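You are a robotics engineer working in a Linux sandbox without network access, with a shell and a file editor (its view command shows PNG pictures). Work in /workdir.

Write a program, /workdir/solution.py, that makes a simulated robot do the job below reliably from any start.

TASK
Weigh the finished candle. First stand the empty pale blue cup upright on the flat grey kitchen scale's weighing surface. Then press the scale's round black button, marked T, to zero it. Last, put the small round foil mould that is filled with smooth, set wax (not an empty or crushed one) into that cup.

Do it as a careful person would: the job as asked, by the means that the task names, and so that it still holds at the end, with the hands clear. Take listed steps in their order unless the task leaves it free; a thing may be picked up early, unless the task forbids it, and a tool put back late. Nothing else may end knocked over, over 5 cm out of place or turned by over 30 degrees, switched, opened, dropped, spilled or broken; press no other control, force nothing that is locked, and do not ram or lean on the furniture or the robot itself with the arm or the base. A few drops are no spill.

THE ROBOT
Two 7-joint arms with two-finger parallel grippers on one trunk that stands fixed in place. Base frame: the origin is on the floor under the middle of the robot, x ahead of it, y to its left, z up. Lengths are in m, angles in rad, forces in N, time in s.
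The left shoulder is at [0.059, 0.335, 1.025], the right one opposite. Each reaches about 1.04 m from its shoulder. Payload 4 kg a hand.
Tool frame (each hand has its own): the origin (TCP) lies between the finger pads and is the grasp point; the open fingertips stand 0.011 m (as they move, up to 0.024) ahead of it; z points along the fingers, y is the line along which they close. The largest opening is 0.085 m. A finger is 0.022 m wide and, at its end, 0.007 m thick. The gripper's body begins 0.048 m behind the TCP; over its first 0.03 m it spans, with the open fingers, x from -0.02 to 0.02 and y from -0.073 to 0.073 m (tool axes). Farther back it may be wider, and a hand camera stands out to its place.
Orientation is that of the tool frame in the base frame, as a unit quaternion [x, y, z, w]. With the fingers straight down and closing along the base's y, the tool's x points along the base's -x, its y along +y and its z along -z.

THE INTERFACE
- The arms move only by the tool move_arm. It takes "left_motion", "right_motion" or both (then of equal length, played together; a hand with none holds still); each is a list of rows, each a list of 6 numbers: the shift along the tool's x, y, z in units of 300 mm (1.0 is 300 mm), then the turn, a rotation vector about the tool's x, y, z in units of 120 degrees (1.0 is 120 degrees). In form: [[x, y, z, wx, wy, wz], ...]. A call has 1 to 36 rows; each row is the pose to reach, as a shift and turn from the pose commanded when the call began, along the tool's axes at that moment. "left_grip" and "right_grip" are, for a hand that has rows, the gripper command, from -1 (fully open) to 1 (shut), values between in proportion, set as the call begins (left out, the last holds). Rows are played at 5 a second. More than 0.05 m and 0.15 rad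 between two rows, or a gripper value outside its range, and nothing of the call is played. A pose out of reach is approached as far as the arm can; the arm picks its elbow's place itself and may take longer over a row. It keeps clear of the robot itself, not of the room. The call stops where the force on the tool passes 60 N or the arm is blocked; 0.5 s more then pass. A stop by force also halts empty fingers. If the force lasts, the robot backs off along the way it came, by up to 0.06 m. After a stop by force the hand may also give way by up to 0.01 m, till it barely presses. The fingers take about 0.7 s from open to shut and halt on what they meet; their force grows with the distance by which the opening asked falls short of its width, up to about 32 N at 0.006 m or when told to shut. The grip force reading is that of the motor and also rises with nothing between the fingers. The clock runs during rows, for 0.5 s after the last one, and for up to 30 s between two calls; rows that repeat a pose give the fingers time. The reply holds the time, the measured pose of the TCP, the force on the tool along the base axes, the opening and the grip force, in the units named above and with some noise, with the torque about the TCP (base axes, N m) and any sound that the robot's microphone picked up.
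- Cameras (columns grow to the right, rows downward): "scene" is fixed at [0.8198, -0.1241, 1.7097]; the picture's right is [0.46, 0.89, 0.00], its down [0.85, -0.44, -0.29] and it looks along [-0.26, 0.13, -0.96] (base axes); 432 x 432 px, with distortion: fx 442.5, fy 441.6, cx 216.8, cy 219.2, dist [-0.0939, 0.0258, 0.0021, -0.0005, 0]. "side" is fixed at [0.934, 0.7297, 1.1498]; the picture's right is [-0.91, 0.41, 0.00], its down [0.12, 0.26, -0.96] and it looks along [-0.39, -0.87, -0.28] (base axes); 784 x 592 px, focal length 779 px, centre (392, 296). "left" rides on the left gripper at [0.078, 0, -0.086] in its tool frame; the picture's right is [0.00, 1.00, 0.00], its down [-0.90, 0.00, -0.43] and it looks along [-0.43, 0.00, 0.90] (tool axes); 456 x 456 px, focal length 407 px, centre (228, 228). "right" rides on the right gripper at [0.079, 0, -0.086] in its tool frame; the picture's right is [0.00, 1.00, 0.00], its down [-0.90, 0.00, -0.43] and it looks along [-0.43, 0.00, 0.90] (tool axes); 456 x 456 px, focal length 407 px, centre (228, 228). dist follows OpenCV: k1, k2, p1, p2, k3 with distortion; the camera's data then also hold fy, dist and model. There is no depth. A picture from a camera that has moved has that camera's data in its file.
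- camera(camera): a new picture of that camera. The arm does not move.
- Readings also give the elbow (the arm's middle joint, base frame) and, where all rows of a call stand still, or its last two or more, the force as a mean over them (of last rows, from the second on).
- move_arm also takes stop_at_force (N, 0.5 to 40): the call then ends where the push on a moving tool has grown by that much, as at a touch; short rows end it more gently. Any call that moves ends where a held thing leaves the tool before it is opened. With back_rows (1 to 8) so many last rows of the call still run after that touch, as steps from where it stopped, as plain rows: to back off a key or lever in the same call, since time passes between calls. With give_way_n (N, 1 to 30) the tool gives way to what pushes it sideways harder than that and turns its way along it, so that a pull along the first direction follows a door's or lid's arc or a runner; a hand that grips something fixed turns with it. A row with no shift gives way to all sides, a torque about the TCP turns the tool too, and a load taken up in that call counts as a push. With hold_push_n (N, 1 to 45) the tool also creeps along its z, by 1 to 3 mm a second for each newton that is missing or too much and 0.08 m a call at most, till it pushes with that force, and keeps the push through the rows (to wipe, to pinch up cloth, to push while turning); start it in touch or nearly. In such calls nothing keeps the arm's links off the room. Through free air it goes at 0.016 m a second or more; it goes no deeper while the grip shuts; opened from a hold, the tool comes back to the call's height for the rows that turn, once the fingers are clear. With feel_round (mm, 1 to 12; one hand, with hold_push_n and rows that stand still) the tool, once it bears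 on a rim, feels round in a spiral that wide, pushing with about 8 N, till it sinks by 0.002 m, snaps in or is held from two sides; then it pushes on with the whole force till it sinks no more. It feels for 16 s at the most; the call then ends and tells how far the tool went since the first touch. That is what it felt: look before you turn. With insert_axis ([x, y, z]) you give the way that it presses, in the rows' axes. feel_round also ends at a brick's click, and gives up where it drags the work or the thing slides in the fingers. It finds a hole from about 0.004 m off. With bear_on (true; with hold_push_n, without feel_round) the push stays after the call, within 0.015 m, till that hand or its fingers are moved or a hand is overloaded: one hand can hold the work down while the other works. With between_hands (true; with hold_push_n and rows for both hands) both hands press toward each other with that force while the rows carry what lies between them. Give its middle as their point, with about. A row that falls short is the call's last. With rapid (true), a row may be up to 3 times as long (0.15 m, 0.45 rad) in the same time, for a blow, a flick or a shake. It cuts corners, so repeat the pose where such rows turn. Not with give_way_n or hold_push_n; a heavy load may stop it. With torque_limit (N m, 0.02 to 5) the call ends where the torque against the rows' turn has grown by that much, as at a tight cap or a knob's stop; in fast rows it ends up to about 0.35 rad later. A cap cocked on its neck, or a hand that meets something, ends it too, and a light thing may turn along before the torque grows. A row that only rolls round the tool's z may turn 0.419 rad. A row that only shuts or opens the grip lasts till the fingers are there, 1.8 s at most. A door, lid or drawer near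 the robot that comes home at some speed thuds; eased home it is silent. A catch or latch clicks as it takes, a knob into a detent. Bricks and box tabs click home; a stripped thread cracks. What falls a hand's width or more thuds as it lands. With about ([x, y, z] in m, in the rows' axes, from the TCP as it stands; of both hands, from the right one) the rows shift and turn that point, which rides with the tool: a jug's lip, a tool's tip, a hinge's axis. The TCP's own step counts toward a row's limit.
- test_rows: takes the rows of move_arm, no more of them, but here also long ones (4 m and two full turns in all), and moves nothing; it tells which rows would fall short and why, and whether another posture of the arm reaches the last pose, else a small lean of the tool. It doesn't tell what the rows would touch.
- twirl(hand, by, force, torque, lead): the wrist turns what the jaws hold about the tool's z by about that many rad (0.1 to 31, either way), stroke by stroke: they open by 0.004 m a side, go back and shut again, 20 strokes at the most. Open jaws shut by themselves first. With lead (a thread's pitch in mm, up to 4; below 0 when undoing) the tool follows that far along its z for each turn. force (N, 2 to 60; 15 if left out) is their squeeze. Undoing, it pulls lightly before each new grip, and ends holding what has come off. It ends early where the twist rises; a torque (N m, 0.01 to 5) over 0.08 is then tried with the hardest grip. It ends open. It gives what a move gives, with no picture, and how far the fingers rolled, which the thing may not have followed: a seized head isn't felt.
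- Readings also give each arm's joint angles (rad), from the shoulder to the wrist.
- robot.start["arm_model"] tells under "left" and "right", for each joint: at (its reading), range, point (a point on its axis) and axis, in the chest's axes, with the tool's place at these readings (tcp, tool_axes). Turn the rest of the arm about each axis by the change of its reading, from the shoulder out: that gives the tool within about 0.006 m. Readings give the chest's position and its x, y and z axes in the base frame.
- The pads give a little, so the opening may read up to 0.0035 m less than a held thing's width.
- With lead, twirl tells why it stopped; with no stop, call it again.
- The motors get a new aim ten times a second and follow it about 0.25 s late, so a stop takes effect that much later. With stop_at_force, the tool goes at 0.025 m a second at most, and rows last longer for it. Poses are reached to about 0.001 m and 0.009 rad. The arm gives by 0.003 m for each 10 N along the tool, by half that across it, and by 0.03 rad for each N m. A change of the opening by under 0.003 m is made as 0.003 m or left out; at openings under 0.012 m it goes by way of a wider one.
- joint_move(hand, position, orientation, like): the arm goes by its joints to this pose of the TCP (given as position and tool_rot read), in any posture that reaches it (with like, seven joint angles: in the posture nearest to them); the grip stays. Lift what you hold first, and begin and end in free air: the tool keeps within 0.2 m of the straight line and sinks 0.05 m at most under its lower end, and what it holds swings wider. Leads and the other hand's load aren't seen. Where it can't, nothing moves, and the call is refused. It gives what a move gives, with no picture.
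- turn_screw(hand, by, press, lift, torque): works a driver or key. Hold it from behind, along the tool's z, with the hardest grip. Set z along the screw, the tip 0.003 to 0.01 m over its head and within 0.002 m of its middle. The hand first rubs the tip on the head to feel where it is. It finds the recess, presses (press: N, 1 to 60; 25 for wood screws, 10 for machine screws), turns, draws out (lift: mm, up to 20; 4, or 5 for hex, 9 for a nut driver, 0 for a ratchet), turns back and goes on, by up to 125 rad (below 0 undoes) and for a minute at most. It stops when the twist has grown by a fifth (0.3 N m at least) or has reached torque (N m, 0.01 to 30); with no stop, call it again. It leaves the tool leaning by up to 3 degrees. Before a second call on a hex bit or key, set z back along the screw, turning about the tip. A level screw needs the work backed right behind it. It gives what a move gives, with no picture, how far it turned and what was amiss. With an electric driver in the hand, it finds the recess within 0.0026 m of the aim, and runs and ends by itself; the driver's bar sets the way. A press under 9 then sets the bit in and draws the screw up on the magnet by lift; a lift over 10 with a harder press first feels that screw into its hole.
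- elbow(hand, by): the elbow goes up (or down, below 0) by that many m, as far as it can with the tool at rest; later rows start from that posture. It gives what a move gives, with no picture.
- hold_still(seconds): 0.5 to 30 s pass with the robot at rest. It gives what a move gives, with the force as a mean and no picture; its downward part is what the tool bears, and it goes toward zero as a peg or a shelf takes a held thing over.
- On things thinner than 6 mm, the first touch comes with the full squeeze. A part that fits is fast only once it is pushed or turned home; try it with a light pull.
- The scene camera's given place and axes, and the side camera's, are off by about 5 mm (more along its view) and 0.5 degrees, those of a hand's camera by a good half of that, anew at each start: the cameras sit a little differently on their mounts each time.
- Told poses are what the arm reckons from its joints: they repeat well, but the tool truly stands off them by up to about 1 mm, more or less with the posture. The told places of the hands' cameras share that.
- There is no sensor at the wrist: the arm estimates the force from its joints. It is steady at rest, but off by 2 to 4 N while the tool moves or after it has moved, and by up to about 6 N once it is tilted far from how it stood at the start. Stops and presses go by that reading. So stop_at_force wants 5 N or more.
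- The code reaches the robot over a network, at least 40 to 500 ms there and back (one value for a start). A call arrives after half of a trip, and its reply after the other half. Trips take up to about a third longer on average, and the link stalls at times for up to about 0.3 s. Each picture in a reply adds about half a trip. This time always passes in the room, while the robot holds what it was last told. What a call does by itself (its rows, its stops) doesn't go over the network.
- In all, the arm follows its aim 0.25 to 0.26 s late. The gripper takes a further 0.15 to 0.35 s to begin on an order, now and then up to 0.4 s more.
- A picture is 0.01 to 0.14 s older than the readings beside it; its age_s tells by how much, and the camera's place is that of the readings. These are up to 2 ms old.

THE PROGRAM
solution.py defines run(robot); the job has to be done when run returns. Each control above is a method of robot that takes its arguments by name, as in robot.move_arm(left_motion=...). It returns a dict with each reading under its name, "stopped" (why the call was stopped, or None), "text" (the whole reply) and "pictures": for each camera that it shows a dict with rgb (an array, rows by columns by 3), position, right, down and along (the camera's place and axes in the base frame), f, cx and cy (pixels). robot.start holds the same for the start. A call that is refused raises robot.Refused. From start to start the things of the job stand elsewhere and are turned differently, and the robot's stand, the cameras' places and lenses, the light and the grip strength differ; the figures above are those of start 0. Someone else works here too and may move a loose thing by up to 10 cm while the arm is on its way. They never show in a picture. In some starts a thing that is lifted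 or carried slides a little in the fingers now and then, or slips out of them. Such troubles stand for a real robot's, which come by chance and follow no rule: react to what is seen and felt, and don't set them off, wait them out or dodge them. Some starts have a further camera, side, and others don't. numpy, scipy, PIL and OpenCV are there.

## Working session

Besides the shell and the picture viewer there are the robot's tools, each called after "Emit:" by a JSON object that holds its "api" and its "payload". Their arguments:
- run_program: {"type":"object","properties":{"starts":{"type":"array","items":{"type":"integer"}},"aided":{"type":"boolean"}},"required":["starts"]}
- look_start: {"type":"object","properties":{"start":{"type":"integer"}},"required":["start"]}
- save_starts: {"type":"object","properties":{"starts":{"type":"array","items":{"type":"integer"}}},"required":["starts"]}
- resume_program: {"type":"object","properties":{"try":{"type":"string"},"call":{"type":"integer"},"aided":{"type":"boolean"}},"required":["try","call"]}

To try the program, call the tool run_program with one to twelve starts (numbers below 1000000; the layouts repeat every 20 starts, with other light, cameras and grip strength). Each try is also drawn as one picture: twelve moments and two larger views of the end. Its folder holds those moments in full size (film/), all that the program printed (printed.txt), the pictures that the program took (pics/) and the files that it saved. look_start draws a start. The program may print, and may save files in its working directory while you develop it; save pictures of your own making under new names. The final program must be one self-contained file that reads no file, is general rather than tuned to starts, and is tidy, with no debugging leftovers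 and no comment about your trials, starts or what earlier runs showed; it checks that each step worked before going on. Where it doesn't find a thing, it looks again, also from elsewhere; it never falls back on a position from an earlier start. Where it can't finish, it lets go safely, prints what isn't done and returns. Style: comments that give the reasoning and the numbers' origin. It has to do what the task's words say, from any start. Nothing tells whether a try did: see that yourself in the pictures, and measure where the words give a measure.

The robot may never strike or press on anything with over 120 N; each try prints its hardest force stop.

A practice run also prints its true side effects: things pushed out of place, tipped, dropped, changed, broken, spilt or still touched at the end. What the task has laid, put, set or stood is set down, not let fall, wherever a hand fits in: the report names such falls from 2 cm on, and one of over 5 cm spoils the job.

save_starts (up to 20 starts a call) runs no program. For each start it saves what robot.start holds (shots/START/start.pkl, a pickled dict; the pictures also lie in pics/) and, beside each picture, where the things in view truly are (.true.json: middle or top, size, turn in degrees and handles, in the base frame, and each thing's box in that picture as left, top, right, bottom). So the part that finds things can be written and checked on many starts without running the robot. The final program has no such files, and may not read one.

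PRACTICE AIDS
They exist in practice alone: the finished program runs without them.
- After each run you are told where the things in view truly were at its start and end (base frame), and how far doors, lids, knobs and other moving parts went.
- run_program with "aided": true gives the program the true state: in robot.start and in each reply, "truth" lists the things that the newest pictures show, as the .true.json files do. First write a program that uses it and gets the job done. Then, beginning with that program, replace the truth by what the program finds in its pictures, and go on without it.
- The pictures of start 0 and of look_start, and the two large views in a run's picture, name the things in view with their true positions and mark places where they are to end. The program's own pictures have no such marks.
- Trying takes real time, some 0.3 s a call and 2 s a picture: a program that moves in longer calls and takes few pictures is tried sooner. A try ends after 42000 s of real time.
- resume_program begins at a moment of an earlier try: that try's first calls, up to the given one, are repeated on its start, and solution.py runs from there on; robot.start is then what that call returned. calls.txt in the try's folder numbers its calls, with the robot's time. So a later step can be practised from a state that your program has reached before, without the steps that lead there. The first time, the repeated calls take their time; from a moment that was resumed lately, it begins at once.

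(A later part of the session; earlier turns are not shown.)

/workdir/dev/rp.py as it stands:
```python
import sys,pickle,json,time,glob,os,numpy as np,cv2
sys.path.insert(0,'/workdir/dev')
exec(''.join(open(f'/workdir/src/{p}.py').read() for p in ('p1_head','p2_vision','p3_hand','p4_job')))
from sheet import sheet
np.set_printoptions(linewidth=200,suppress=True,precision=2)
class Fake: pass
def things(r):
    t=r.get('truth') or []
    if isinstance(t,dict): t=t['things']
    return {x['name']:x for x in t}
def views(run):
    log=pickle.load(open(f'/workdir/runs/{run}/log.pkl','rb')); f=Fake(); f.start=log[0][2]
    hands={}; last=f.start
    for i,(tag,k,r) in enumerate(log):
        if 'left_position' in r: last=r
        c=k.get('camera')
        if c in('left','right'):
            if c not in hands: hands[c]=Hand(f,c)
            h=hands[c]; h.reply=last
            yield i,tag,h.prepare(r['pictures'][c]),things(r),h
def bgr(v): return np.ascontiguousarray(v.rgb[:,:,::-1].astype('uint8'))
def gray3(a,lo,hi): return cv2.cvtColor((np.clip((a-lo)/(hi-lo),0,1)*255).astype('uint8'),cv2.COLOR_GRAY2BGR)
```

```bash
cd /workdir && cat src/p4_job.py
```

```text
# ======================================================================
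# The job
# ======================================================================

# `see` finds a circle of this radius that lies `top` above the thing's foot.
# `clear` back from the grasp, the fingertips are just above the thing.
# `narrow` is the opening in which they come down round it, `hold` the one asked
# for to hold it: just under its width, as both things are flimsy.
Thing = namedtuple("Thing", "name see radius top clear narrow hold")
CUP = Thing("cup", see_cup, CUP_R, CUP_H, 0.033, FULL_OPENING, 0.073)
MOULD = Thing("wax-filled mould", see_mould, WAX_R, WAX_H, 0.021, 0.052, 0.036)
TUMBLED = MOULD._replace(see=see_mould_anyhow, top=0.01)  # either way up, its outline is about that high
Grasp = namedtuple("Grasp", "thing position rotation")

TOUCH = 8.0           # the force reading wanders by up to 4 N while the arm moves
CARRY_GAP = 0.016     # a carried thing passes this far above the scale or the cup's rim
SAFE_HEIGHT = 0.13    # with the TCP this far above the table, all passes over the cup on the scale
# The leaning fingertips' low corner then stays 2 mm off the table, and the
# mould sits near that corner, where the pads cover most of its height.
MOULD_TIP_H, MOULD_BEHIND = 0.0065, 0.005
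HOLDER_DEPTH = 0.014  # any deeper, and the cup's taper leaves the fingers no room to open
MOST_SETBACKS = 12


class Job:
    def __init__(self, robot):
        self.robot = robot
        self.hands = [Hand(robot, side) for side in ("left", "right")]
        self.hand = None
        self.grasp = None  # what the hand holds, and where it took it
        self.scale = None
        self.table, self.table_measured = BENCH_HEIGHT, False
        self.last_seen = {}
        self.mould = MOULD  # TUMBLED once a finger has been near it: it may then lie any way up
        self.cup = None  # the middle of its rim, while it stands on the weighing surface
        self.tared = self.filled = False

    # ---- Finding things ----

    def scene(self):
        return View(self.robot.camera(camera="scene")["pictures"]["scene"])

    def support(self, place):
        """The height of what a thing at this place stands on."""
        return self.table + SCALE_H * (self.scale.outside(place) < 0)

    def resting(self, place, height):
        """The point this far above the table or the scale at this place."""
        return at_level(place, self.support(place) + height)

    def marked(self, view):
        """Mark in a view what is known: the scale, its lettering and the cup on it."""
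        view.paint(view.ground, self.scale.corners(0, SCALE_HALF), 1)
        for at, half in ((DISPLAY_AT, DISPLAY_HALF), (BUTTON_AT, BUTTON_R), (BRAND_AT, BRAND_HALF)):
            view.paint(view.lettering, self.scale.corners(at, half), 1)
        if self.cup is not None:
            view.hide(np.vstack([circle(self.cup - depth * UP, CUP_R - CUP_TAPER * depth) for depth in (0, CUP_H)]))
        return view

    def scene_hints(self, view, thing):
        centre = at_level(self.scale.centre, self.table + thing.top)
        discs = find_discs(self.marked(view), pale_blue(view), centre, 0.5, thing.radius, 0.45)
        return [place for _, place in discs if view.stands_free(place, thing.radius)]

    def begin(self):
        """Clear the fixed camera's view, and take the hand on the side where the things stand."""
        for hand in self.hands:
            hand.park()
        ahead = np.array([0.65, 0.0, BENCH_HEIGHT + SCALE_H])  # the middle of what the arms reach
        view = self.scene()
        self.scale = spot_scale(view, ahead, 0.7) or Scale(ahead, 0.0)
        self.last_seen = {thing.name: place for thing in (CUP, MOULD)
                          for place in self.scene_hints(view, thing)[:1]}
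        on_left = sum(place[1] - self.scale.centre[1] for place in self.last_seen.values()) >= 0
        self.use_hand(self.hands[0 if on_left else 1])

    def use_hand(self, hand):
        self.hand = hand
        hand.turn_camera_outward()

    def sweep(self, height):
        """Places that tile the reachable table for the hand camera."""
        for x, ys in ((0.58, (-0.3, -0.1, 0.1, 0.3)), (0.76, (0.3, 0.1, -0.1, -0.3))):
            for y in ys:
                place = np.array([x, y, height])
                if level_distance(place, self.hand.shoulder) < 0.92:
                    yield place

    def views_of_scale(self):
        """Views from above in which the scale is measured anew; glare moves with the camera."""
        offsets = np.array([[-0.02, 0, 0], [-0.02, 0.06, 0], [-0.07, 0, 0], [-0.02, -0.06, 0]])
        for place in [*(self.scale.centre + offsets), *self.sweep(self.scale.centre[2])]:
            view = self.hand.look_from_above(place, 0.37)
            scale = see_scale(view, place)
            if scale is not None:
                if not self.table_measured:
                    self.table = scale.centre[2] - SCALE_H
                self.scale = scale
                yield view

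    def inspect(self):
        """Note what stands on the scale; tells whether its display reads zero, None if unreadable."""
        seen = False
        for view in self.views_of_scale():
            seen = True
            rim = see_cup(view, self.scale.point(PAN_AT) + CUP_H * UP, 0.10)
            if rim is None or np.abs(self.scale.local(rim) - PAN_AT).max() > PAN_HALF - CUP_R:
                self.cup, self.tared, self.filled = None, False, False
                return None
            self.cup = self.last_seen[CUP.name] = rim
            self.filled = cup_holds_mould(view, rim)
            zero = reads_zero(view, self.scale)
            if zero is not None or self.tared:
                return zero
        if not seen:
            raise Upset("the scale isn't to be seen")
        return None

    def spot(self, thing, view, near, half):
        """The thing's place in this view, whether it stands on the table or on the scale."""
        place = thing.see(self.marked(view), self.resting(near, thing.top), half)
        if place is not None and self.support(place) != self.support(near):
            place = thing.see(view, view.at_height(place, self.support(place) + thing.top), 0.01)
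        return place

    def hints(self, thing):
        """Where to look for it: where it last was, what the fixed camera offers, everywhere."""
        last = self.last_seen.get(thing.name)
        if last is not None:
            yield last
        self.hand.park()
        yield from self.scene_hints(self.scene(), thing)[:3]
        places = list(self.sweep(self.table + thing.top))
        yield from places if last is None else sorted(places, key=lambda place: level_distance(place, last))

    def find(self, thing):
        for hint in self.hints(thing):
            if level_distance(hint, self.hand.shoulder) > 0.98:
                continue
            view = self.hand.look_from_above(hint, 0.32)
            place = self.spot(thing, view, hint, 0.15)
            if place is None or not view.stands_free(place, thing.radius):
                continue
            # Foil farther off than the mould can have rolled is some other mould.
            if thing is not TUMBLED or level_distance(place, self.last_seen[thing.name]) < 0.4:
                self.last_seen[thing.name] = place
                return place
        raise Upset(f"the {thing.name} isn't to be seen")

    # ---- A mould that has tumbled ----

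    def see_that_it_lies(self, place):
        """Look straight down on it: lying, it is round; on its edge, half as wide."""
        view = self.marked(self.hand.look_from_above(place, 0.22))
        patch = see_tumbled(view, self.resting(place, MOULD_R), 0.04)
        if patch and patch[1] < 1.5 * MOULD_R:
            self.topple(view, patch[0], patch[2])
            raise Upset(f"the {MOULD.name} had to be laid flat")

    def topple(self, view, middle, heading):
        """Push it over toward free, level ground, from the wax's side if there is a choice."""
        hand = self.hand
        face = middle - MOULD_H / 2 * unit(heading)
        aslant = hand.look_from_above(middle - 0.09 * unit(heading), 0.24)
        wax_behind = aslant.mean(pale_blue(aslant), face + np.outer(np.linspace(-0.01, 0.01, 9), UP)) > 0.5

        def merit(way):
            bed = circle(middle + (MOULD_R + MOULD_H / 2) * way, MOULD_R)
            free = (self.support(bed) == self.support(middle)) & (level_distance(bed, self.cup) > CUP_R)
            wax_up = (way @ unit(heading) > 0) == wax_behind
            room = level_distance(middle - 0.03 * way, self.cup) > CUP_R + 0.025
            return 2 * room + free.mean() + view.mean(view.ground, bed + 0.01 * way) + 0.1 * wax_up

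        way = max((unit(heading), -unit(heading)), key=merit)
        # Push at three quarters of its height, which is above the scale too, and
        # with the leading corner of the shut fingertips, lest it spin.
        start = self.resting(middle, 1.5 * MOULD_R) - 0.03 * way
        _, rotation = self.choose_grip(MOULD, start + WAX_H * UP)
        tips = box_corners((-PAD_HALF_WIDTH, PAD_HALF_WIDTH), (-0.007, 0.007), (tip_ahead(0.0),)) @ rotation.T
        start -= [*max(tips, key=lambda corner: corner @ way)[:2], tips[:, 2].min()]
        hand.go(start - 0.06 * rotation[:, 2], rotation, opening=0.0)
        hand.go(start, rotation, 0.01, stop_at_force=TOUCH)
        self.last_seen[MOULD.name] = middle + MOULD_R * way
        hand.glide(start + 0.045 * way, rotation, 0.005, stop_at_force=TOUCH)

    # ---- Picking up ----

    def grasp_point(self, thing, place, rotation):
        if thing is CUP:
            # The pads then cover the rim and the top 2 cm of the wall.
            return place + 0.010 * rotation[:, 2]
        tips = place + (MOULD_TIP_H - thing.top) * UP + MOULD_BEHIND * np.cross(UP, rotation[:, 1])
        return tips - tip_ahead(2 * MOULD_R) * rotation[:, 2]

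    def room(self, thing, place, rotation):
        """The least gap between the hand at this grasp and the scale, its button or the cup on it."""
        corners = np.array([*finger_boxes(thing.narrow), *HAND_BOXES])
        between = (corners[:, :, None] + corners[:, None]) / 2  # corners and points midway between them
        points = self.grasp_point(thing, place, rotation) + between.reshape(-1, 3) @ rotation.T
        above_scale = points[:, 2] - self.table - SCALE_H
        gaps = [np.maximum(level_distance(points, self.scale.point(BUTTON_AT)) - BUTTON_R, above_scale)]
        if self.scale.outside(place) > 0:
            gaps.append(np.maximum(self.scale.outside(points), above_scale))
        if thing is not CUP:
            above = points[:, 2] - self.cup[2]
            beside = level_distance(points, self.cup) - CUP_R - CUP_TAPER * np.minimum(above, 0)
            gaps.append(np.maximum(beside, above))
        return np.min(gaps)

    def choose_grip(self, thing, place):
        """Lean and tool axes nearest to straight out from the shoulder that leave the hand room."""
        hand, pan = self.hand, self.scale.point(PAN_AT) + 0.10 * UP
        least_lean = hand.lean_for(hand.heading_to(pan), pan)  # the thing is to stay upright all the way
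        choices = []
        for swing in np.arange(-1.5, 1.51, 0.15):
            heading = hand.heading_to(place) + swing
            lean = max(least_lean, hand.lean_for(heading, place + 0.02 * UP))
            rotation = downward(heading, lean)
            room = self.room(thing, place, rotation)
            merit = min(room, 0.008) - 0.001 * abs(swing) - 0.01 * lean
            if 0 < self.scale.outside(place) < thing.radius:
                # It may be leaning on the scale's edge; along that edge its sides are level.
                merit -= 0.1 * np.ptp(self.scale.outside(place + np.outer((-CUP_R, CUP_R), rotation[:, 1])))
            if lean < MOST_LEAN and room > -0.004:  # the boxes round the hand are that generous
                choices.append((merit, lean, rotation))
        if not choices:
            raise OutOfReach(f"the {hand.side} hand can't get at the {thing.name}")
        return max(choices, key=lambda choice: choice[0])[1:]

    def pick(self, thing):
        """Find and grip it; returns the middle of its foot and the hand's lean."""
        hand, place = self.hand, self.find(thing)
        if thing is TUMBLED:
            self.see_that_it_lies(place)
        lean, rotation = self.choose_grip(thing, place)
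        # Close in by stages, looking at each, since it may be pushed meanwhile.
        for back, step in ((0.06, 0.04), (thing.clear, 0.015)):
            for _ in range(4):
                hand.go(self.grasp_point(thing, place, rotation) - back * rotation[:, 2], rotation,
                        step, thing.narrow)
                seen = self.spot(thing, hand.look(), place, 0.06)
                if seen is None or level_distance(seen, place) > 0.025:
                    raise Upset(f"the {thing.name} has been moved")
                shift, place = level_distance(seen, place), seen
                if shift < 0.002:
                    break
            else:
                raise Upset(f"the {thing.name} doesn't stand still")
        if thing is not CUP:
            self.mould = TUMBLED
        elif not self.table_measured:
            # Its rim, seen from so near, is the best measure of the table's height.
            self.table += place[2] - CUP_H - self.support(place)
            self.table_measured = True
        hand.go(self.grasp_point(thing, place, rotation), rotation, 0.01, within=0.002, stop_at_force=TOUCH)
        # Caught off its middle, it would be squeezed out and tip over. From this near,
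        # much of the cup's rim is hidden, so there only a place that differs counts.
        seen = self.spot(thing, hand.look(), place, 0.02)
        if (thing is not CUP) if seen is None else level_distance(seen, place) > 0.004:
            raise Upset(f"the {thing.name} isn't between the fingers")
        hand.grip(thing.hold)
        if not hand.holds():
            raise Upset(f"the fingers missed the {thing.name}")
        self.grasp = Grasp(thing, hand.position, rotation)
        return self.resting(place, 0.0), lean

    def carry(self, position, rotation=None, step=0.025, **options):
        """Move with a thing in the hand, noting where to look for it if it's lost."""
        thing = self.grasp.thing
        try:
            self.hand.go(position, rotation, step, **options)
        finally:
            self.last_seen[thing.name] = self.resting(self.hand.position, thing.top)
        if not self.hand.holds():
            raise Upset(f"the {thing.name} slipped out")

    # ---- The three steps ----

    def stand_cup(self):
        hand = self.hand
        foot, lean = self.pick(CUP)
        goal = self.resting(self.scale.point(PAN_AT), 0.0)
        foot_in_hand = (foot - hand.position) @ hand.rotation
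        self.carry(hand.position + (goal[2] + CARRY_GAP - foot[2]) * UP, step=0.01, within=0.005)
        rotation = downward(hand.heading_to(goal), lean)
        self.carry(goal + CARRY_GAP * UP - rotation @ foot_in_hand, rotation)
        view = hand.look()
        view.hide(circle(goal + (CARRY_GAP + CUP_H) * UP, CUP_R + 0.003))
        if not scale_is_at(view, self.scale):
            raise Upset("the scale has been moved")
        # Too little force arises to feel the foot land, so go 1.5 mm past that:
        # the tapered cup then merely rides up in the fingers.
        hand.glide(goal - 0.0015 * UP - rotation @ foot_in_hand, rotation, 0.004, stop_at_force=TOUCH)
        hand.grip(FULL_OPENING)
        self.grasp = None
        hand.back_off(0.07, 0.015)

    def press_tare(self):
        hand, button = self.hand, self.resting(self.scale.point(BUTTON_AT), BUTTON_H)
        # The hand goes down close beside the cup, so look at both while still above them.
        view = hand.look_from_above(at_level((button + self.cup) / 2, button[2]), 0.24)
        if see_cup(view, self.cup, 0.02) is None:
            raise Upset("the cup has been moved")
        seen = see_button(view, button)  # glare may hide it; the cup shows that the scale is in place
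        rotation = hand.facing(button + 0.03 * UP)
        # The leaning fingers touch with the near corner of their tips.
        touch = (button if seen is None else seen) - rotation @ [0.002 - PAD_HALF_WIDTH, 0, tip_ahead(0.0)]
        hand.go(touch - 0.07 * rotation[:, 2], rotation, opening=0.0)
        hand.go(touch + 0.004 * UP, rotation, 0.01, within=0.001, stop_at_force=TOUCH)
        # It clicks halfway down its 2 mm. The arm yields 0.3 mm for each N, so
        # a 1 mm step adds 3 N at most, and 2.5 mm more press it gently home.
        at_rest, clicked = hand.reading("ft_force")[2], False
        for _ in range(24):
            if hand.nudge(-0.001 * UP) or hand.reading("ft_force")[2] - at_rest > 45:
                break
            clicked = "click" in str(hand.reply.get("heard"))
            if clicked:
                hand.nudge(-0.0025 * UP)
                break
        hand.go(hand.position + 0.02 * UP, step=0.01, within=0.03)
        hand.back_off(0.07)
        zero = self.inspect()
        self.tared = self.cup is not None and (clicked if zero is None else zero)
        if not self.tared:
            raise Upset("the scale isn't zeroed")

    def put_mould(self):
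        hand = self.hand
        foot, lean = self.pick(self.mould)
        low = self.table + SCALE_H + CARRY_GAP + hand.position[2] - foot[2]
        high = low + CUP_H
        self.carry(at_level(hand.position, low), step=0.01, within=0.005)
        # Carry it no higher than need be: the hand's side nears the cup at 0.14 m.
        heading = hand.heading_to(self.cup)
        rotation, ahead = downward(heading, lean), unit(heading)
        distance = level_distance(hand.position, self.cup)
        if distance > 0.15:
            near = self.cup + (hand.position - self.cup) * 0.14 / distance
            self.carry(at_level(near, low), rotation)
            self.carry(at_level(near, high), step=0.02)
        else:
            self.carry(hand.withdrawn(high), step=0.02)

        def deepest():
            # Leaning, the holders come nearest to the rim behind them: hence 3 mm forward.
            holder = self.cup - HOLDER_DEPTH * UP + 0.003 * ahead
            return holder - (tip_ahead(2 * MOULD_R) - FINGER_END) * rotation[:, 2]

        for _ in range(6):
            # From 2 cm short of the cup's middle, the hand hides least of its rim.
            self.carry(at_level(deepest(), high) - 0.02 * ahead, rotation, within=0.002)
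            rim = see_cup(hand.look(), self.cup, 0.02)
            if rim is None:
                raise Upset("the cup has been moved")
            shift, self.cup = level_distance(rim, self.cup), rim
            if shift < 0.002:
                break
        self.carry(deepest() + 0.008 * UP, rotation, 0.01, within=0.0007, stop_at_force=TOUCH)
        hand.glide(deepest(), rotation, 0.004, stop_at_force=TOUCH)
        self.release_in_cup()

    def release_in_cup(self):
        hand = self.hand
        for play in (0.0035, 0.005, 0.007):
            # The pads spring back by 1 mm a side before they let go. Closing again tells
            # whether it has gone, and frees the holders, which might else lift the cup.
            hand.grip(2 * MOULD_R + play)
            hand.grip(MOULD.hold)
            if not hand.holds():
                self.grasp = None
                hand.back_off(0.07, 0.012)
                return
            hand.nudge(-0.004 * hand.rotation[:, 2])
        raise Upset("the fingers can't open in the cup")

    # ---- The whole ----

    def rise(self):
        hand, height = self.hand, self.table + SAFE_HEIGHT
        if hand.position[2] < height:
            hand.glide(hand.withdrawn(height), hand.rotation, 0.015)

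    def let_go(self):
        """Rise clear; a thing still in the hand first goes back to where it was taken from."""
        hand = self.hand
        grasp, self.grasp = self.grasp, None
        if grasp and hand.holds():
            thing, position, rotation = grasp
            if thing is not CUP:  # the cup keeps low; the mould may have the cup in its way
                self.rise()
            hand.glide(at_level(position, hand.position[2]), rotation, 0.025)
            if hand.holds():
                hand.glide(position, rotation, 0.005, stop_at_force=TOUCH)
                hand.grip(thing.narrow)
            self.last_seen[thing.name] = self.resting(hand.position, thing.top)
        self.rise()

    def work(self):
        """Do whichever step is due, as a look at the scale shows, until the mould is in the cup."""
        self.begin()
        for _ in range(MOST_SETBACKS):
            try:
                self.inspect()
                if self.cup is None:
                    self.stand_cup()
                    self.inspect()
                    if self.cup is None:
                        raise Upset("the cup doesn't stand on the weighing surface")
                if not self.tared and not self.filled:
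                    self.press_tare()
                if not self.filled:
                    self.put_mould()
                    self.inspect()
                if not self.filled:
                    raise Upset(f"the {MOULD.name} isn't in the cup")
                break
            except (Upset, self.robot.Refused) as setback:
                print(f"Looking again: {setback}.")
                self.let_go()
                if isinstance(setback, OutOfReach):
                    self.hand.park()
                    self.use_hand(next(hand for hand in self.hands if hand is not self.hand))
        self.hand.park()

    def not_done(self):
        steps = ((self.cup is not None, "standing the cup on the scale"), (self.tared, "zeroing the scale"),
                 (self.filled, "putting the mould into the cup"))
        return [step for done, step in steps if not done]


def run(robot):
    job = Job(robot)
    try:
        job.work()
    except (Upset, robot.Refused) as setback:
        print(f"Stopping: {setback}.")
    print("Not done: " + "; ".join(job.not_done()) + "." if job.not_done() else "Done.")
```

```bash
cd /workdir && cat src/p2_vision.py
```

```text
# ======================================================================
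# Seeing
# ======================================================================

def log_colours(rgb):
    """Pinkness and blueness as log ratios, which shade and exposure don't change.

    A warm or cool cast trades red for blue, and so leaves pinkness alone too.
    """
    r, g, b = np.moveaxis(np.log(rgb + 4.0), -1, 0)
    return r + b - 2 * g, b - (r + g) / 2


def sample(image, pixels):
    """Bilinear values at pixel places (the first pixel's middle is 0.5, 0.5)."""
    places = np.asarray(pixels, np.float32) - 0.5
    return cv2.remap(image, places[..., 0], places[..., 1], cv2.INTER_LINEAR,
                     borderMode=cv2.BORDER_CONSTANT, borderValue=0)


class View:
    """One picture with its camera's geometry."""

    def __init__(self, picture, neutral=0.02):
        self.rgb = picture["rgb"].astype(np.float32)
        self.origin = np.array(picture["position"], float)
        self.axes = np.column_stack([picture[k] for k in ("right", "down", "along")])
        self.focal = np.array([picture["f"], picture.get("fy", picture["f"])])
        self.middle = np.array([picture["cx"], picture["cy"]])
        self.distortion = picture.get("dist")
        self.usable = np.zeros(self.rgb.shape[:2], np.float32)
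        self.usable[2:-2, 2:-2] = 1
        self.grey = self.rgb.mean(axis=2)
        self.pinkness, blueness = log_colours(cv2.GaussianBlur(self.rgb, (0, 0), 1.0))
        pink = self.pinkness > 0.22  # the table reads 0.45, grey, blue and wooden things 0 or less
        # The table is the white balance: grey things are 0.10 bluer than it.
        # After that, pink reads -0.10, the scale and foil 0, cup and wax 0.12 to 0.16.
        lit = pink & (self.grey > 70) & (self.rgb.max(axis=2) < 250)
        self.neutral = float(np.median(blueness[lit])) + 0.10 if lit.mean() > 0.03 else neutral
        self.blueness = blueness - self.neutral
        self.ground = pink.astype(np.float32)  # what the things of the job can stand on
        self.lettering = np.zeros_like(self.ground)

    def project(self, points, mount=None):
        """Pixels of base-frame points; `mount` is a correction to try out."""
        origin, axes = (self.origin, self.axes) if mount is None else self.remounted(mount)
        seen = (np.asarray(points) - origin) @ axes
        depth = np.maximum(seen[..., 2], 1e-3)
        x, y = seen[..., 0] / depth, seen[..., 1] / depth
        if self.distortion is not None:
            k1, k2, p1, p2, k3 = self.distortion
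            r2 = np.minimum(x * x + y * y, 1.5)  # the polynomial folds back far outside
            gain = 1 + r2 * (k1 + r2 * (k2 + r2 * k3))
            x, y = (x * gain + 2 * p1 * x * y + p2 * (r2 + 2 * x * x),
                    y * gain + p1 * (r2 + 2 * y * y) + 2 * p2 * x * y)
        return np.stack([x, y], -1) * self.focal + self.middle

    def remounted(self, mount):
        """The camera shifted along its own axes by mount[:3] and rolled by mount[3]."""
        roll = Rotation.from_rotvec([0, 0, mount[3]]).as_matrix()
        return self.origin + self.axes @ mount[:3], self.axes @ roll

    def paint(self, mask, points, value):
        """Set a mask in the part of the picture that this convex body covers."""
        hull = cv2.convexHull(np.clip(self.project(points), -5000, 5000).astype(np.int32))
        cv2.fillConvexPoly(mask, hull, value)
        cv2.polylines(mask, [hull], True, value, 3)

    def hide(self, points):
        self.paint(self.usable, points, 0)

    def mean(self, image, points):
        """An image's mean over those of the points that are in sight; 0 if none is."""
        pixels = self.project(points)[None]
        usable = sample(self.usable, pixels) > 0.99
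        return float(sample(image, pixels)[usable].mean()) if usable.any() else 0.0

    def stands_free(self, centre, radius):
        """Whether table or scale shows round it, as round no spot on the floor or on another bench."""
        return self.mean(self.ground, circle(centre, 1.6 * radius)) > 0.4

    def plan(self, centre, half, step):
        """Points of a level square round `centre`, and their pixels."""
        ticks = np.arange(-half, half + step / 2, step)
        x, y = np.meshgrid(ticks, ticks)
        points = centre + np.stack([x, y, np.zeros_like(x)], -1)
        return points, self.project(points)

    def at_height(self, point, height):
        """Where the line of sight through `point` has this height."""
        return self.origin + (point - self.origin) * (height - self.origin[2]) / (point[2] - self.origin[2])


def fit_outline(view, image, outline, start, reaches, least_step):
    """Fit a shape's parameters to the edges where `image` falls off outward.

    `outline(parameters)` gives pixels on the shape and pixels just outside them.
    Each pass looks for the edge within its reach (pixels) of the outline, then
    solves robustly. Returns the parameters and the share of the outline that
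    has an edge on it, or None if too little of it shows.
    """
    parameters = np.array(start, float)
    for reach in reaches:
        pixels, outside = outline(parameters)
        normals = outside - pixels
        normals /= np.linalg.norm(normals, axis=1, keepdims=True)
        ticks = np.arange(-reach - 1.5, reach + 1.51, 0.25)
        rays = pixels[:, None] + ticks[:, None] * normals[:, None]
        along = 1.2 * normals[:, None, ::-1] * [1, -1]
        profiles = sum(sample(image, rays + k * along) for k in (-1, 0, 1)) / 3
        profiles = cv2.GaussianBlur(profiles, (9, 1), 2)
        fall = profiles[:, :-12] - profiles[:, 12:]  # over 3 pixels: lenses blur that much
        fall[sample(view.usable, rays[:, 6:-6]) < 0.99] = 0
        found = fall.max(axis=1) > least_step
        if found.sum() < 0.25 * len(found):
            return None
        edges = pixels + ticks[6:-6][fall.argmax(axis=1), None] * normals

        def misfit(values):
            return ((outline(values)[0] - edges) * normals).sum(axis=1)[found]

        parameters = least_squares(misfit, parameters, loss="cauchy", f_scale=max(0.7, reach / 5),
                                   x_scale=0.001, max_nfev=30).x
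    return parameters, float((np.abs(misfit(parameters)) < max(1.2, reaches[-1] / 2)).sum() / len(found))


def finger_edges(opening):
    """Points on the pads' dark edges as the hand camera sees them, and points just outside."""
    tip, near, far = tip_ahead(opening), PAD_HALF_WIDTH, -0.0092  # the rubber is narrower
    face, seam, back = opening / 2 - 0.0004, opening / 2 + 0.002, opening / 2 + 0.0071
    lines = (((near, face + 0.001, tip - 0.001), (near, face + 0.006, tip - 0.001), (0, 0, 1)),
             ((0.006, face, tip), (-0.006, face, tip), (0, -1, 0)),
             ((far, face, tip - 0.007), (far, face, tip - 0.030), (0, -1, 0)),
             # The pad's light grey side, against the rubber and against the holder.
             ((near, seam, tip - 0.005), (near, seam, tip - 0.033), (0, 1, 0)),
             ((near, back, tip - 0.014), (near, back, tip - 0.028), (0, -1, 0)))
    points, outward = [], []
    for side in (-1, 1):
        for first, last, normal in lines:
            points.append(np.linspace(first, last, 10) * [1, side, 1])
            outward.append(np.tile(np.multiply(normal, [1, side, 1]), (10, 1)))
    return np.vstack(points), np.vstack(points) + 0.001 * np.vstack(outward)


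def measure_mount(view, tcp, rotation, opening):
    """The hand camera's error on its mount, from where the open fingers show.

    The told place is about 3 mm off, while cup and fingers have 2 mm of play.
    A small tilt is taken up as a shift, which is exact at the fingers' distance.
    """
    points, outside = (tcp + p @ rotation.T for p in finger_edges(opening))
    normals = view.project(outside) - view.project(points)
    normals *= 2 / np.linalg.norm(normals, axis=1, keepdims=True)
    # A coarse search over four times the expected shift, then a fit.
    across, deep = np.arange(-0.0102, 0.0103, 0.0006), np.arange(-0.015, 0.0151, 0.0015)
    shifts = box_corners(across, across, deep)
    pixels = view.project(points[::2] - (shifts @ view.axes.T)[:, None])
    contrast = sample(view.grey, pixels + normals[::2]) - sample(view.grey, pixels - normals[::2])
    best = shifts[np.tanh(contrast / 25).sum(axis=1).argmax()]
    fit = fit_outline(view, -view.grey, lambda m: (view.project(points, m), view.project(outside, m)),
                      [*best, 0], (4, 3.5), 12)
    return fit[0] if fit and fit[1] > 0.75 else None


def find_discs(view, likeness, centre, half, radius, least):
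    """Level discs of this radius near `centre`, best first, as (score, place).

    `likeness` is an image from 0 to 1; a disc is like inside and unlike round it.
    """
    step = radius / 8
    points, pixels = view.plan(centre, half + 1.4 * radius, step)
    usable = sample(view.usable, pixels) > 0.99
    like = sample(likeness, pixels)
    score, count = np.zeros_like(like), np.zeros_like(like)
    headings = unit(np.arange(24) * math.pi / 12)[:, 1::-1]
    for heading in headings:
        inner, outer = (tuple(-np.rint(heading * k * radius / step).astype(int)) for k in (0.78, 1.28))
        both = np.roll(usable, inner, (0, 1)) & np.roll(usable, outer, (0, 1))
        score += both * np.roll(like, inner, (0, 1)) * (1 - np.roll(like, outer, (0, 1)))
        count += both
    # Up to 40 % of a disc may be hidden without costing it anything.
    score = cv2.GaussianBlur(score / np.maximum(count, 0.6 * len(headings)), (0, 0), 0.8)
    score[np.abs(points - centre).max(axis=2) > half] = 0
    peaks = (score == cv2.dilate(score, np.ones((9, 9), np.uint8))) & (score > least)
    return sorted(zip(score[peaks], points[peaks]), key=lambda peak: -peak[0])[:6]


def fit_circle(view, image, centre, radius, least_step, reach, free_height=False):
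    """The level circle's middle that fits the edges within `reach` (m) of it."""
    def middle(values):
        return values if free_height else np.append(values, centre[2])

    def outline(values):
        return tuple(view.project(circle(middle(values), r)) for r in (radius, radius + 0.001))

    pixels_per_m = view.focal[0] / np.linalg.norm(centre - view.origin)
    last = max(2.5, reach * pixels_per_m / 3)
    fit = fit_outline(view, image, outline, centre if free_height else centre[:2],
                      (max(last, reach * pixels_per_m), 1.5 * last, last), least_step)
    return fit and (middle(fit[0]), fit[1])


def pale_blue(view):
    return np.clip((view.blueness - 0.025) / 0.055, 0, 1)


def blue_edges(view):
    """Falls off from cup or wax to the pink table and to the grey scale alike."""
    return view.rgb[..., 2] - 0.75 * view.rgb[..., 0]


def roughness(view, centre, radius):
    """Fine contrast within a disc: crumpled foil glitters, set wax doesn't."""
    points, pixels = view.plan(centre, radius, 0.0005)
    light = np.log(sample(view.grey, pixels) + 10)
    inside = (np.linalg.norm(points - centre, axis=2) < radius) & (sample(view.usable, pixels) > 0.99)
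    detail = light - cv2.GaussianBlur(light, (0, 0), 3)
    return float(detail[inside].std()) if inside.sum() > 50 else math.nan


def see_cup(view, near, half):
    """The middle of the upright cup's rim, within `half` of `near` and about as high.

    The rim's known width gives its height, which also tells it from other discs.
    If the cup leans on the scale's edge, only a third of its rim fits a level circle.
    """
    for _, rough in find_discs(view, pale_blue(view), near, half, CUP_R, 0.4):
        fit = fit_circle(view, blue_edges(view), rough, CUP_R, 5, 0.008, free_height=True)
        if fit and fit[1] > 0.3 and abs(fit[0][2] - near[2]) < 0.03:
            return fit[0]
    return None


def see_mould(view, near, half):
    """The middle of the wax's top, within `half` of `near` and at its height."""
    for _, rough in find_discs(view, pale_blue(view), near, half, WAX_R, 0.5):
        fit = fit_circle(view, view.blueness, rough, WAX_R, 0.03, 0.005)
        if (fit and fit[1] > 0.4 and roughness(view, fit[0], 0.65 * WAX_R) < 0.06
                and view.stands_free(fit[0], MOULD_R)):
            return fit[0]
    return None


def see_tumbled(view, near, half):
    """A mould in any posture, by its glitter: (middle, width across, heading across).

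    Glitter varies in every direction at once, which edges and shadows don't.
    """
    step = 0.0007
    points, pixels = view.plan(near, half + 0.03, step)

    def disc(width):
        return cv2.getStructuringElement(cv2.MORPH_ELLIPSE, (int(width / step) | 1,) * 2)

    light = np.log(sample(view.grey, pixels) + 10)
    glitter = np.sqrt(np.abs(cv2.cornerMinEigenVal(light, 5))) / 2  # foil 0.05 and more, table 0.01
    usable = cv2.erode((sample(view.usable, pixels) > 0.99).astype(np.uint8), disc(0.005))
    patches = cv2.morphologyEx(usable * (glitter > 0.03), cv2.MORPH_CLOSE, disc(0.008))
    # Fill each patch, as the wax within the foil's edge is plain.
    cv2.drawContours(patches, cv2.findContours(patches, cv2.RETR_EXTERNAL, cv2.CHAIN_APPROX_SIMPLE)[0], -1, 1, -1)
    # Drop thin lines. Lettering glitters too, but is under 26 mm tall.
    patches = (cv2.morphologyEx(patches * (sample(view.lettering, pixels) < 0.01), cv2.MORPH_OPEN, disc(0.008))
               | cv2.morphologyEx(patches, cv2.MORPH_OPEN, disc(0.026)))
    found = []
    for contour in cv2.findContours(patches, cv2.RETR_EXTERNAL, cv2.CHAIN_APPROX_NONE)[0]:
        (column, row), sides, angle = cv2.minAreaRect(contour)
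        middle = points[0, 0] + [column * step, row * step, 0]
        width, length = np.sort(sides) * step
        silvery = view.mean(view.blueness, circle(middle, 0.005)) > -0.1
        if (0.75 < length / (2 * MOULD_R) < 1.35 and width > MOULD_H and silvery
                and np.abs(middle - near).max() < half and view.stands_free(middle, MOULD_R)):
            found.append((middle, width, math.radians(angle + (0 if sides[0] < sides[1] else 90))))
    return min(found, key=lambda patch: level_distance(patch[0], near), default=None)


def see_mould_anyhow(view, near, half):
    """Its middle, by the round wax if that shows, as this is the more exact."""
    place = see_mould(view, near, half)
    if place is None:
        patch = see_tumbled(view, near, half)
        place = patch and patch[0]
    return place


def cup_holds_mould(view, rim):
    """The empty cup's floor is plain; the mould's foil edge glitters on it."""
    return roughness(view, rim + (CUP_FLOOR + WAX_H - CUP_H) * UP, 0.024) > 0.05


def spot_scale(view, near, half):
    """The scale, roughly and either way round: a slab of its size amid the pink."""
    step = 0.003
    points, pixels = view.plan(near, half, step)
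    slab = ((sample(view.ground, pixels) < 0.5) & (sample(view.usable, pixels) > 0.99)).astype(np.uint8)
    slab = cv2.morphologyEx(slab, cv2.MORPH_CLOSE, np.ones((3, 3), np.uint8))
    # Rolling a 0.10 m disc round inside it drops the cup and other neighbours.
    slab = cv2.morphologyEx(slab, cv2.MORPH_OPEN, cv2.getStructuringElement(cv2.MORPH_ELLIPSE, (33, 33)))
    found = []
    for contour in cv2.findContours(slab, cv2.RETR_EXTERNAL, cv2.CHAIN_APPROX_NONE)[0]:
        (column, row), sides, angle = cv2.minAreaRect(contour)
        sizes = (np.sort(sides)[::-1] + 1) * step / (2 * SCALE_HALF)
        filled = cv2.contourArea(contour) / max(sides[0] * sides[1], 1)
        if filled > 0.85 and abs(sizes[0] / sizes[1] - 1) < 0.1 and abs(sizes.mean() - 1) < 0.2:
            centre = points[0, 0] + [column * step, row * step, 0]
            # It looks larger by as much as it is nearer than assumed.
            centre = view.origin + (centre - view.origin) / sizes.mean()
            yaw = math.radians(angle + (90 if sides[0] < sides[1] else 0))
            found.append((np.abs(sizes - 1).sum(), Scale(centre, yaw)))
    return min(found, key=lambda f: f[0])[1] if found else None


def see_button(view, near):
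    """The middle of the black button's top, within a few mm of `near`."""
    _, pixels = view.plan(near, 0.018, 0.002)
    around = max(float(np.median(sample(view.grey, pixels))), 1.0)
    dark = np.clip((0.85 - view.grey / around) / 0.25, 0, 1)
    for _, rough in find_discs(view, dark, near, 0.008, BUTTON_R, 0.45):
        fit = fit_circle(view, -view.grey, rough, BUTTON_R, 8, 0.002)
        if fit and fit[1] > 0.5:
            return fit[0]
    return None


def see_scale(view, near):
    """The scale's top from its four sides; the button tells which end is which."""
    rough = spot_scale(view, near, 0.3)
    if rough is None:
        return None

    def outline(values):
        return tuple(view.project(Scale(values[:3], values[3]).sides(grow)) for grow in (0, 0.001))

    fit = fit_outline(view, -view.pinkness, outline, [*rough.centre, rough.yaw], (10, 4, 2.5), 0.08)
    if fit is None or fit[1] < 0.6:
        return None
    for turn in (0, math.pi):
        scale = Scale(fit[0][:3], fit[0][3] + turn)
        if see_button(view, scale.point(BUTTON_AT) + BUTTON_H * UP) is not None:
            return scale
    return None


def scale_is_at(view, scale):
    """Whether pink lies just outside, and not just inside, what shows of this outline."""
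    return view.mean(view.ground, scale.sides(0.01)) - view.mean(view.ground, scale.sides(-0.01)) > 0.8


def reads_zero(view, scale):
    """Whether the display says "0 g"; None where glare or a finger makes it unreadable."""
    step = 0.0004
    down, across = (np.arange(half - 0.0012, 0.0012 - half, -step) for half in DISPLAY_HALF)
    pixels = view.project(scale.point(DISPLAY_AT + np.stack(np.meshgrid(down, across, indexing="ij"), -1)))
    light = cv2.GaussianBlur(sample(view.grey, pixels), (0, 0), 1)
    ink, paper, brightest = np.percentile(light, [3, 60, 98])
    if sample(view.usable, pixels).min() < 0.99 or ink > 0.7 * paper or brightest > 1.35 * paper:
        return None
    contours, nesting = cv2.findContours((light < (ink + paper) / 2).astype(np.uint8),
                                         cv2.RETR_CCOMP, cv2.CHAIN_APPROX_SIMPLE)
    boxes = [cv2.boundingRect(contour) for contour in contours]
    # Characters are 15 mm tall. Only a 0 has a hole of over half its height.
    characters = sorted((box, i) for i, box in enumerate(boxes)
                        if nesting[0, i, 3] < 0 and box[3] * step > 0.010)
    if len(characters) < 2:
        return None
    (_, _, _, height), first = characters[0]
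    return len(characters) == 2 and any(box[3] > 0.55 * height for i, box in enumerate(boxes)
                                        if nesting[0, i, 3] == first)
```

```bash
cd /workdir && cat dev/tap.py; ls runs | tail -30; cat dev/slide.py | head -50
```

```text
# ---------------- development wrapper ----------------
import pickle as _pickle, sys as _sys, traceback as _tb
_run = run
class _Tap:
    def __init__(s, robot):
        s.r = robot; s.start = robot.start; s.Refused = robot.Refused; s.log = [('start', {}, robot.start)]
    def __getattr__(s, name):
        f = getattr(s.r, name)
        def call(**k):
            fr = _sys._getframe(1); st = []
            while fr and fr.f_code.co_name != 'run':
                if fr.f_code.co_name not in ('play', 'glide', 'call'): st.append(fr.f_code.co_name)
                fr = fr.f_back
            tag = '/'.join(st[::-1][1:])
            r = f(**k); s.log.append((tag, k, r))
            if name == 'move_arm':
                h = 'left' if 'left_motion' in k else 'right'
                g = k.get(h + '_grip')
                print(f"{len(s.log)-1:3d} t{r['clock']:.1f} {tag} {h[0]} n{len(k[h+'_motion'])} p{r[h+'_position']} F{r[h+'_ft_force']} w{r[h+'_opening']} {r[h+'_finger_force']}",
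                      '' if g is None else f'ask {(1-g)*0.0425:.4f}', r['stopped'] or '', r.get('heard') or '')
            else:
                t = r.get('truth') or []
                if isinstance(t, dict): t = t['things']
                print(f"{len(s.log)-1:3d} {tag} {name} {k}", *[(x['name'][:8], x['centre'], x['tilt']) for x in t if x['name'] in ('weighing cup', 'wax-filled foil mould')])
            return r
        return call
def _spy(name):
    f = globals()[name]
    def g(*a, **k):
        r = f(*a, **k); print('      ', name, np.round(r, 4) if isinstance(r, (np.ndarray, float)) else (np.round(r.centre, 4), round(r.yaw, 3)) if isinstance(r, Scale) else r); return r
    globals()[name] = g
for _n in ('see_cup', 'see_mould', 'see_scale', 'see_button', 'reads_zero', 'roughness', 'measure_mount', 'see_tumbled', 'scale_is_at'): _spy(_n)
CUP = CUP._replace(see=see_cup); MOULD = MOULD._replace(see=see_mould)
def run(robot):
    t = _Tap(robot)
    import io, contextlib
    buf = io.StringIO()
    with contextlib.redirect_stdout(buf):
        try: _run(t)
        except Exception: _tb.print_exc(file=_sys.stdout)
    _pickle.dump(t.log, open('log.pkl', 'wb')); open('trace.txt', 'w').write(buf.getvalue())
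    print(*[l[:170] for l in buf.getvalue().splitlines() if not l[:4].strip().isdigit() and not l.startswith('    ') or 'left the tool' in l or 'thud' in l], sep='\n')
025_start119
025_start12
025_start17
025_start4
025_start6
030_start1004
030_start1007
030_start1032
030_start1040
030_start1048
030_start1062
030_start1079
030_start115
031_start120
031_start121
031_start122
031_start123
031_start124
031_start125
031_start126
031_start127
031_start128
031_start129
031_start130
031_start131
032_start124
032_start128
032_start129
033_start124
033_start129
exec(open('/workdir/dev/rp.py').read())
for run in sys.argv[1:]:
    run=os.path.basename(run.rstrip('/'))
    log=pickle.load(open(f'/workdir/runs/{run}/log.pkl','rb')); out=run
    for i,(tag,k,r) in enumerate(log):
        if 'left_position' not in r or i==0: continue
        h='right' if 'right_motion' in k else 'left'
        if tag.endswith('pick/grip') or 'carry' in tag:
            n='weighing cup' if 'stand_cup' in tag else 'wax-filled foil mould'; t=things(r).get(n)
            if not t: continue
            rel=(np.array(t['centre'])-r[h+'_position'])@Rotation.from_quat(r[h+'_tool_rot']).as_matrix()*1000
            if tag.endswith('pick/grip'): r0=rel; out+=f"\n   {n[:3]} {i} f{r[h+'_finger_force']} {rel.round(0)}:"
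            elif np.linalg.norm(rel-r0)>1.8 or t['tilt']>2: out+=f" [{i} d{(rel-r0).round(0)} t{t['tilt']} f{r[h+'_finger_force']}]"; r0=rel
            else: out+=' .'
    print(out)
```

```bash
cd /workdir && for d in runs/025_* runs/030_* runs/031_* runs/033_*; do grep -H "put_mould/pick/grip" $d/trace.txt | sed -E 's/.*(0[0-9]+_start[0-9]+).* (p\[[^]]*\]) F.* (w[0-9.]+ [0-9.-]+).*/\1 \2 \3/'; done
```

```text
025_start0 p[0.7238, 0.1943, 0.7915] w0.0389 17.4
025_start112 p[0.5689, 0.0086, 0.7899] w0.0384 17.5
025_start113 p[0.5392, 0.1971, 0.7907] w0.0388 18.5
025_start114 p[0.5967, 0.1016, 0.7898] w0.0385 19.6
025_start116 p[0.7557, 0.285, 0.789] w0.0389 18.5
025_start118 p[0.6511, 0.195, 0.7908] w0.0384 17.6
025_start119 p[0.6529, 0.3074, 0.7897] w0.0383 3.4
025_start119 p[0.6544, 0.3081, 0.7892] w0.0383 3.7
025_start12 p[0.5696, 0.0086, 0.7902] w0.0385 17.7
025_start17 p[0.6482, 0.2806, 0.7901] w0.0384 17.5
025_start4 p[0.7129, 0.1828, 0.79] w0.0384 17.0
025_start6 p[0.7791, 0.1402, 0.7913] w0.0384 17.4
030_start1004 p[0.7139, 0.1831, 0.7891] w0.0384 17.6
030_start1007 p[0.7726, 0.2415, 0.7901] w0.0384 17.7
030_start1032 p[0.5711, 0.0099, 0.7901] w0.0383 18.8
030_start1040 p[0.7246, 0.1945, 0.791] w0.0388 18.5
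030_start1048 p[0.5852, 0.1671, 0.789] w0.0388 17.9
030_start1062 p[0.5406, 0.0559, 0.7901] w0.0384 21.3
030_start1079 p[0.6535, 0.3069, 0.791] w0.0384 17.6
030_start115 p[0.8003, 0.0912, 0.7909] w0.0389 17.5
031_start120 p[0.7246, 0.194, 0.793] w0.0387 4.1
031_start120 p[0.7463, 0.035, 0.7931] w0.0385 3.4
031_start121 p[0.5657, 0.1948, 0.7911] w0.0383 17.7
031_start122 p[0.5398, 0.055, 0.7898] w0.0382 18.1
031_start123 p[0.6593, 0.1124, 0.7898] w0.0388 17.0
031_start124 p[0.713, 0.1825, 0.7903] w0.0385 20.2
031_start125 p[0.5812, 0.3034, 0.7895] w0.0389 18.0
031_start125 p[0.5886, 0.2634, 0.79] w0.0383 17.7
031_start126 p[0.7782, 0.141, 0.7912] w0.0383 15.8
031_start127 p[0.7729, 0.2403, 0.7901] w0.0384 17.3
031_start128 p[0.5864, 0.1666, 0.7903] w0.0387 17.3
031_start129 p[0.697, 0.1569, 0.79] w0.0384 3.2
031_start130 p[0.5268, 0.0958, 0.7905] w0.0387 20.3
031_start131 p[0.708, 0.1147, 0.7906] w0.0384 18.0
033_start124 p[0.7128, 0.1814, 0.7902] w0.0385 19.9
033_start124 p[0.7121, 0.1815, 0.7902] w0.0385 20.3
033_start129 p[0.6974, 0.1557, 0.7901] w0.0384 3.8
033_start129 p[0.7017, 0.1247, 0.7896] w0.0384 3.3
033_start129 p[0.7021, 0.1247, 0.7899] w0.0384 3.6
033_start129 p[0.7031, 0.1245, 0.7899] w0.0384 2.9
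033_start129 p[0.7049, 0.1233, 0.7902] w0.0384 3.4
```

```bash
cd /workdir && for d in runs/025_start119 runs/031_start12[0-2] runs/031_start129 runs/031_start125; do echo $d; grep -E "pick/grip|/carry/|release_in_cup" $d/trace.txt | sed -E 's/^ *([0-9]+) t[0-9.]+ ([a-z_/]+) . n[0-9]+ p\[[^]]*\] F\[[^]]*\] /  \1 \2 /' | cut -c1-110; done
```

```text
runs/025_start119
  15 stand_cup/pick/grip w0.0756 4.4 ask 0.0730  
  16 stand_cup/carry/go w0.0756 4.2   
  17 stand_cup/carry/go w0.0756 4.6   
  48 put_mould/pick/grip w0.0383 3.4 ask 0.0360  
  49 put_mould/carry/go w0.0364 0.1  stopped in row 8 (left hand): the held thing left the tool; the commanded
  63 put_mould/pick/grip w0.0383 3.7 ask 0.0360  
  64 put_mould/carry/go w0.0383 3.3   
  65 put_mould/carry/go w0.0383 3.6   
  66 put_mould/carry/go w0.0383 3.0   
  67 put_mould/carry/go w0.0383 3.2   
  69 put_mould/carry/go w0.0383 3.4   
  71 put_mould/release_in_cup/grip w0.0419 0.2 ask 0.0425  
  72 put_mould/release_in_cup/grip w0.036 0.0 ask 0.0360  
  73 put_mould/release_in_cup/back_off/go w0.036 0.0   
runs/031_start120
  15 stand_cup/pick/grip w0.0757 7.0 ask 0.0730  
  16 stand_cup/carry/go w0.0728 0.0  stopped in row 8 (left hand): the held thing left the tool; the commanded
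  28 stand_cup/pick/grip w0.0764 6.6 ask 0.0730  
  29 stand_cup/carry/go w0.0764 6.7   
  30 stand_cup/carry/go w0.0757 5.7   
  60 put_mould/pick/grip w0.0387 4.1 ask 0.0360  
  61 put_mould/carry/go w0.0387 4.4   
  62 put_mould/carry/go w0.0387 5.0   
  63 put_mould/carry/go w0.0364 0.1  stopped in row 5 (left hand): the held thing left the tool; the commanded
  77 put_mould/pick/grip w0.0385 3.4 ask 0.0360  
  78 put_mould/carry/go w0.0385 3.4   
  79 put_mould/carry/go w0.0385 2.7   
  80 put_mould/carry/go w0.0385 3.0   
  82 put_mould/carry/go w0.0385 3.5   
  84 put_mould/release_in_cup/grip w0.0421 0.0 ask 0.0425  
  85 put_mould/release_in_cup/grip w0.0364 0.0 ask 0.0360  
  86 put_mould/release_in_cup/back_off/go w0.0364 0.1   
runs/031_start121
  15 stand_cup/pick/grip w0.076 9.7 ask 0.0730  
  16 stand_cup/carry/go w0.076 9.5   
  17 stand_cup/carry/go w0.0737 0.2  stopped in row 10 (left hand): the held thing left the tool; the commande
  29 stand_cup/pick/grip w0.0763 10.1 ask 0.0730  
  30 stand_cup/carry/go w0.0763 9.5   
  31 stand_cup/carry/go w0.0763 9.7   
  60 put_mould/pick/grip w0.0383 17.7 ask 0.0360  
  61 put_mould/carry/go w0.0383 17.4   
  62 put_mould/carry/go w0.0383 16.7   
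  63 put_mould/carry/go w0.0383 16.9   
  64 put_mould/carry/go w0.0383 16.5   
  66 put_mould/carry/go w0.0383 17.2   
  68 put_mould/release_in_cup/grip w0.0415 0.1 ask 0.0425  
  69 put_mould/release_in_cup/grip w0.0368 0.0 ask 0.0360  
  70 put_mould/release_in_cup/back_off/go w0.0368 0.0   
runs/031_start122
  15 stand_cup/pick/grip w0.076 7.6 ask 0.0730  
  16 stand_cup/carry/go w0.076 7.5   
  17 stand_cup/carry/go w0.076 7.3   
  46 put_mould/pick/grip w0.0382 18.1 ask 0.0360  
  47 put_mould/carry/go w0.0382 18.5   
  48 put_mould/carry/go w0.0382 18.0   
  49 put_mould/carry/go w0.0382 18.6   
  50 put_mould/carry/go w0.0382 18.4   
  52 put_mould/carry/go w0.0382 19.0   
  54 put_mould/release_in_cup/grip w0.0421 0.1 ask 0.0425  
  55 put_mould/release_in_cup/grip w0.0359 0.1 ask 0.0360  
  56 put_mould/release_in_cup/back_off/go w0.0359 0.0   
runs/031_start129
  15 stand_cup/pick/grip w0.0768 6.5 ask 0.0730  
  16 stand_cup/carry/go w0.0768 5.7   
  17 stand_cup/carry/go w0.0765 5.1   
  48 stand_cup/pick/grip w0.0771 6.5 ask 0.0730  
  49 stand_cup/carry/go w0.0768 6.0   
  50 stand_cup/carry/go w0.0768 6.1   
  79 put_mould/pick/grip w0.0384 3.2 ask 0.0360  
  80 put_mould/carry/go w0.0384 3.2   
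  81 put_mould/carry/go w0.0384 3.8   
  82 put_mould/carry/go w0.0384 3.0   
  83 put_mould/carry/go w0.0384 3.4   
  85 put_mould/carry/go w0.0384 2.8   
  86 put_mould/carry/go w0.0384 3.3   
  88 put_mould/release_in_cup/grip w0.0419 0.1 ask 0.0425  
  89 put_mould/release_in_cup/grip w0.036 0.0 ask 0.0360  
  90 put_mould/release_in_cup/back_off/go w0.036 0.1   
runs/031_start125
  15 stand_cup/pick/grip w0.0767 10.9 ask 0.0730  
  16 stand_cup/carry/go w0.0764 8.9   
  17 stand_cup/carry/go w0.0759 7.4   
  47 put_mould/pick/grip w0.0389 18.0 ask 0.0360  
  48 put_mould/carry/go w0.0389 18.7   
  49 put_mould/carry/go w0.0365 0.1  stopped in row 7 (left hand): the held thing left the tool; the commanded
  63 put_mould/pick/grip w0.0383 17.7 ask 0.0360  
  64 put_mould/carry/go w0.0383 18.5   
  65 put_mould/carry/go w0.0383 17.5   
  66 put_mould/carry/go w0.0383 18.5   
  67 put_mould/carry/go w0.0383 19.2   
  69 put_mould/carry/go w0.0383 18.2   
  71 put_mould/release_in_cup/grip w0.0416 0.0 ask 0.0425  
  72 put_mould/release_in_cup/grip w0.0365 0.1 ask 0.0360  
  73 put_mould/release_in_cup/back_off/go w0.0367 0.0   
```

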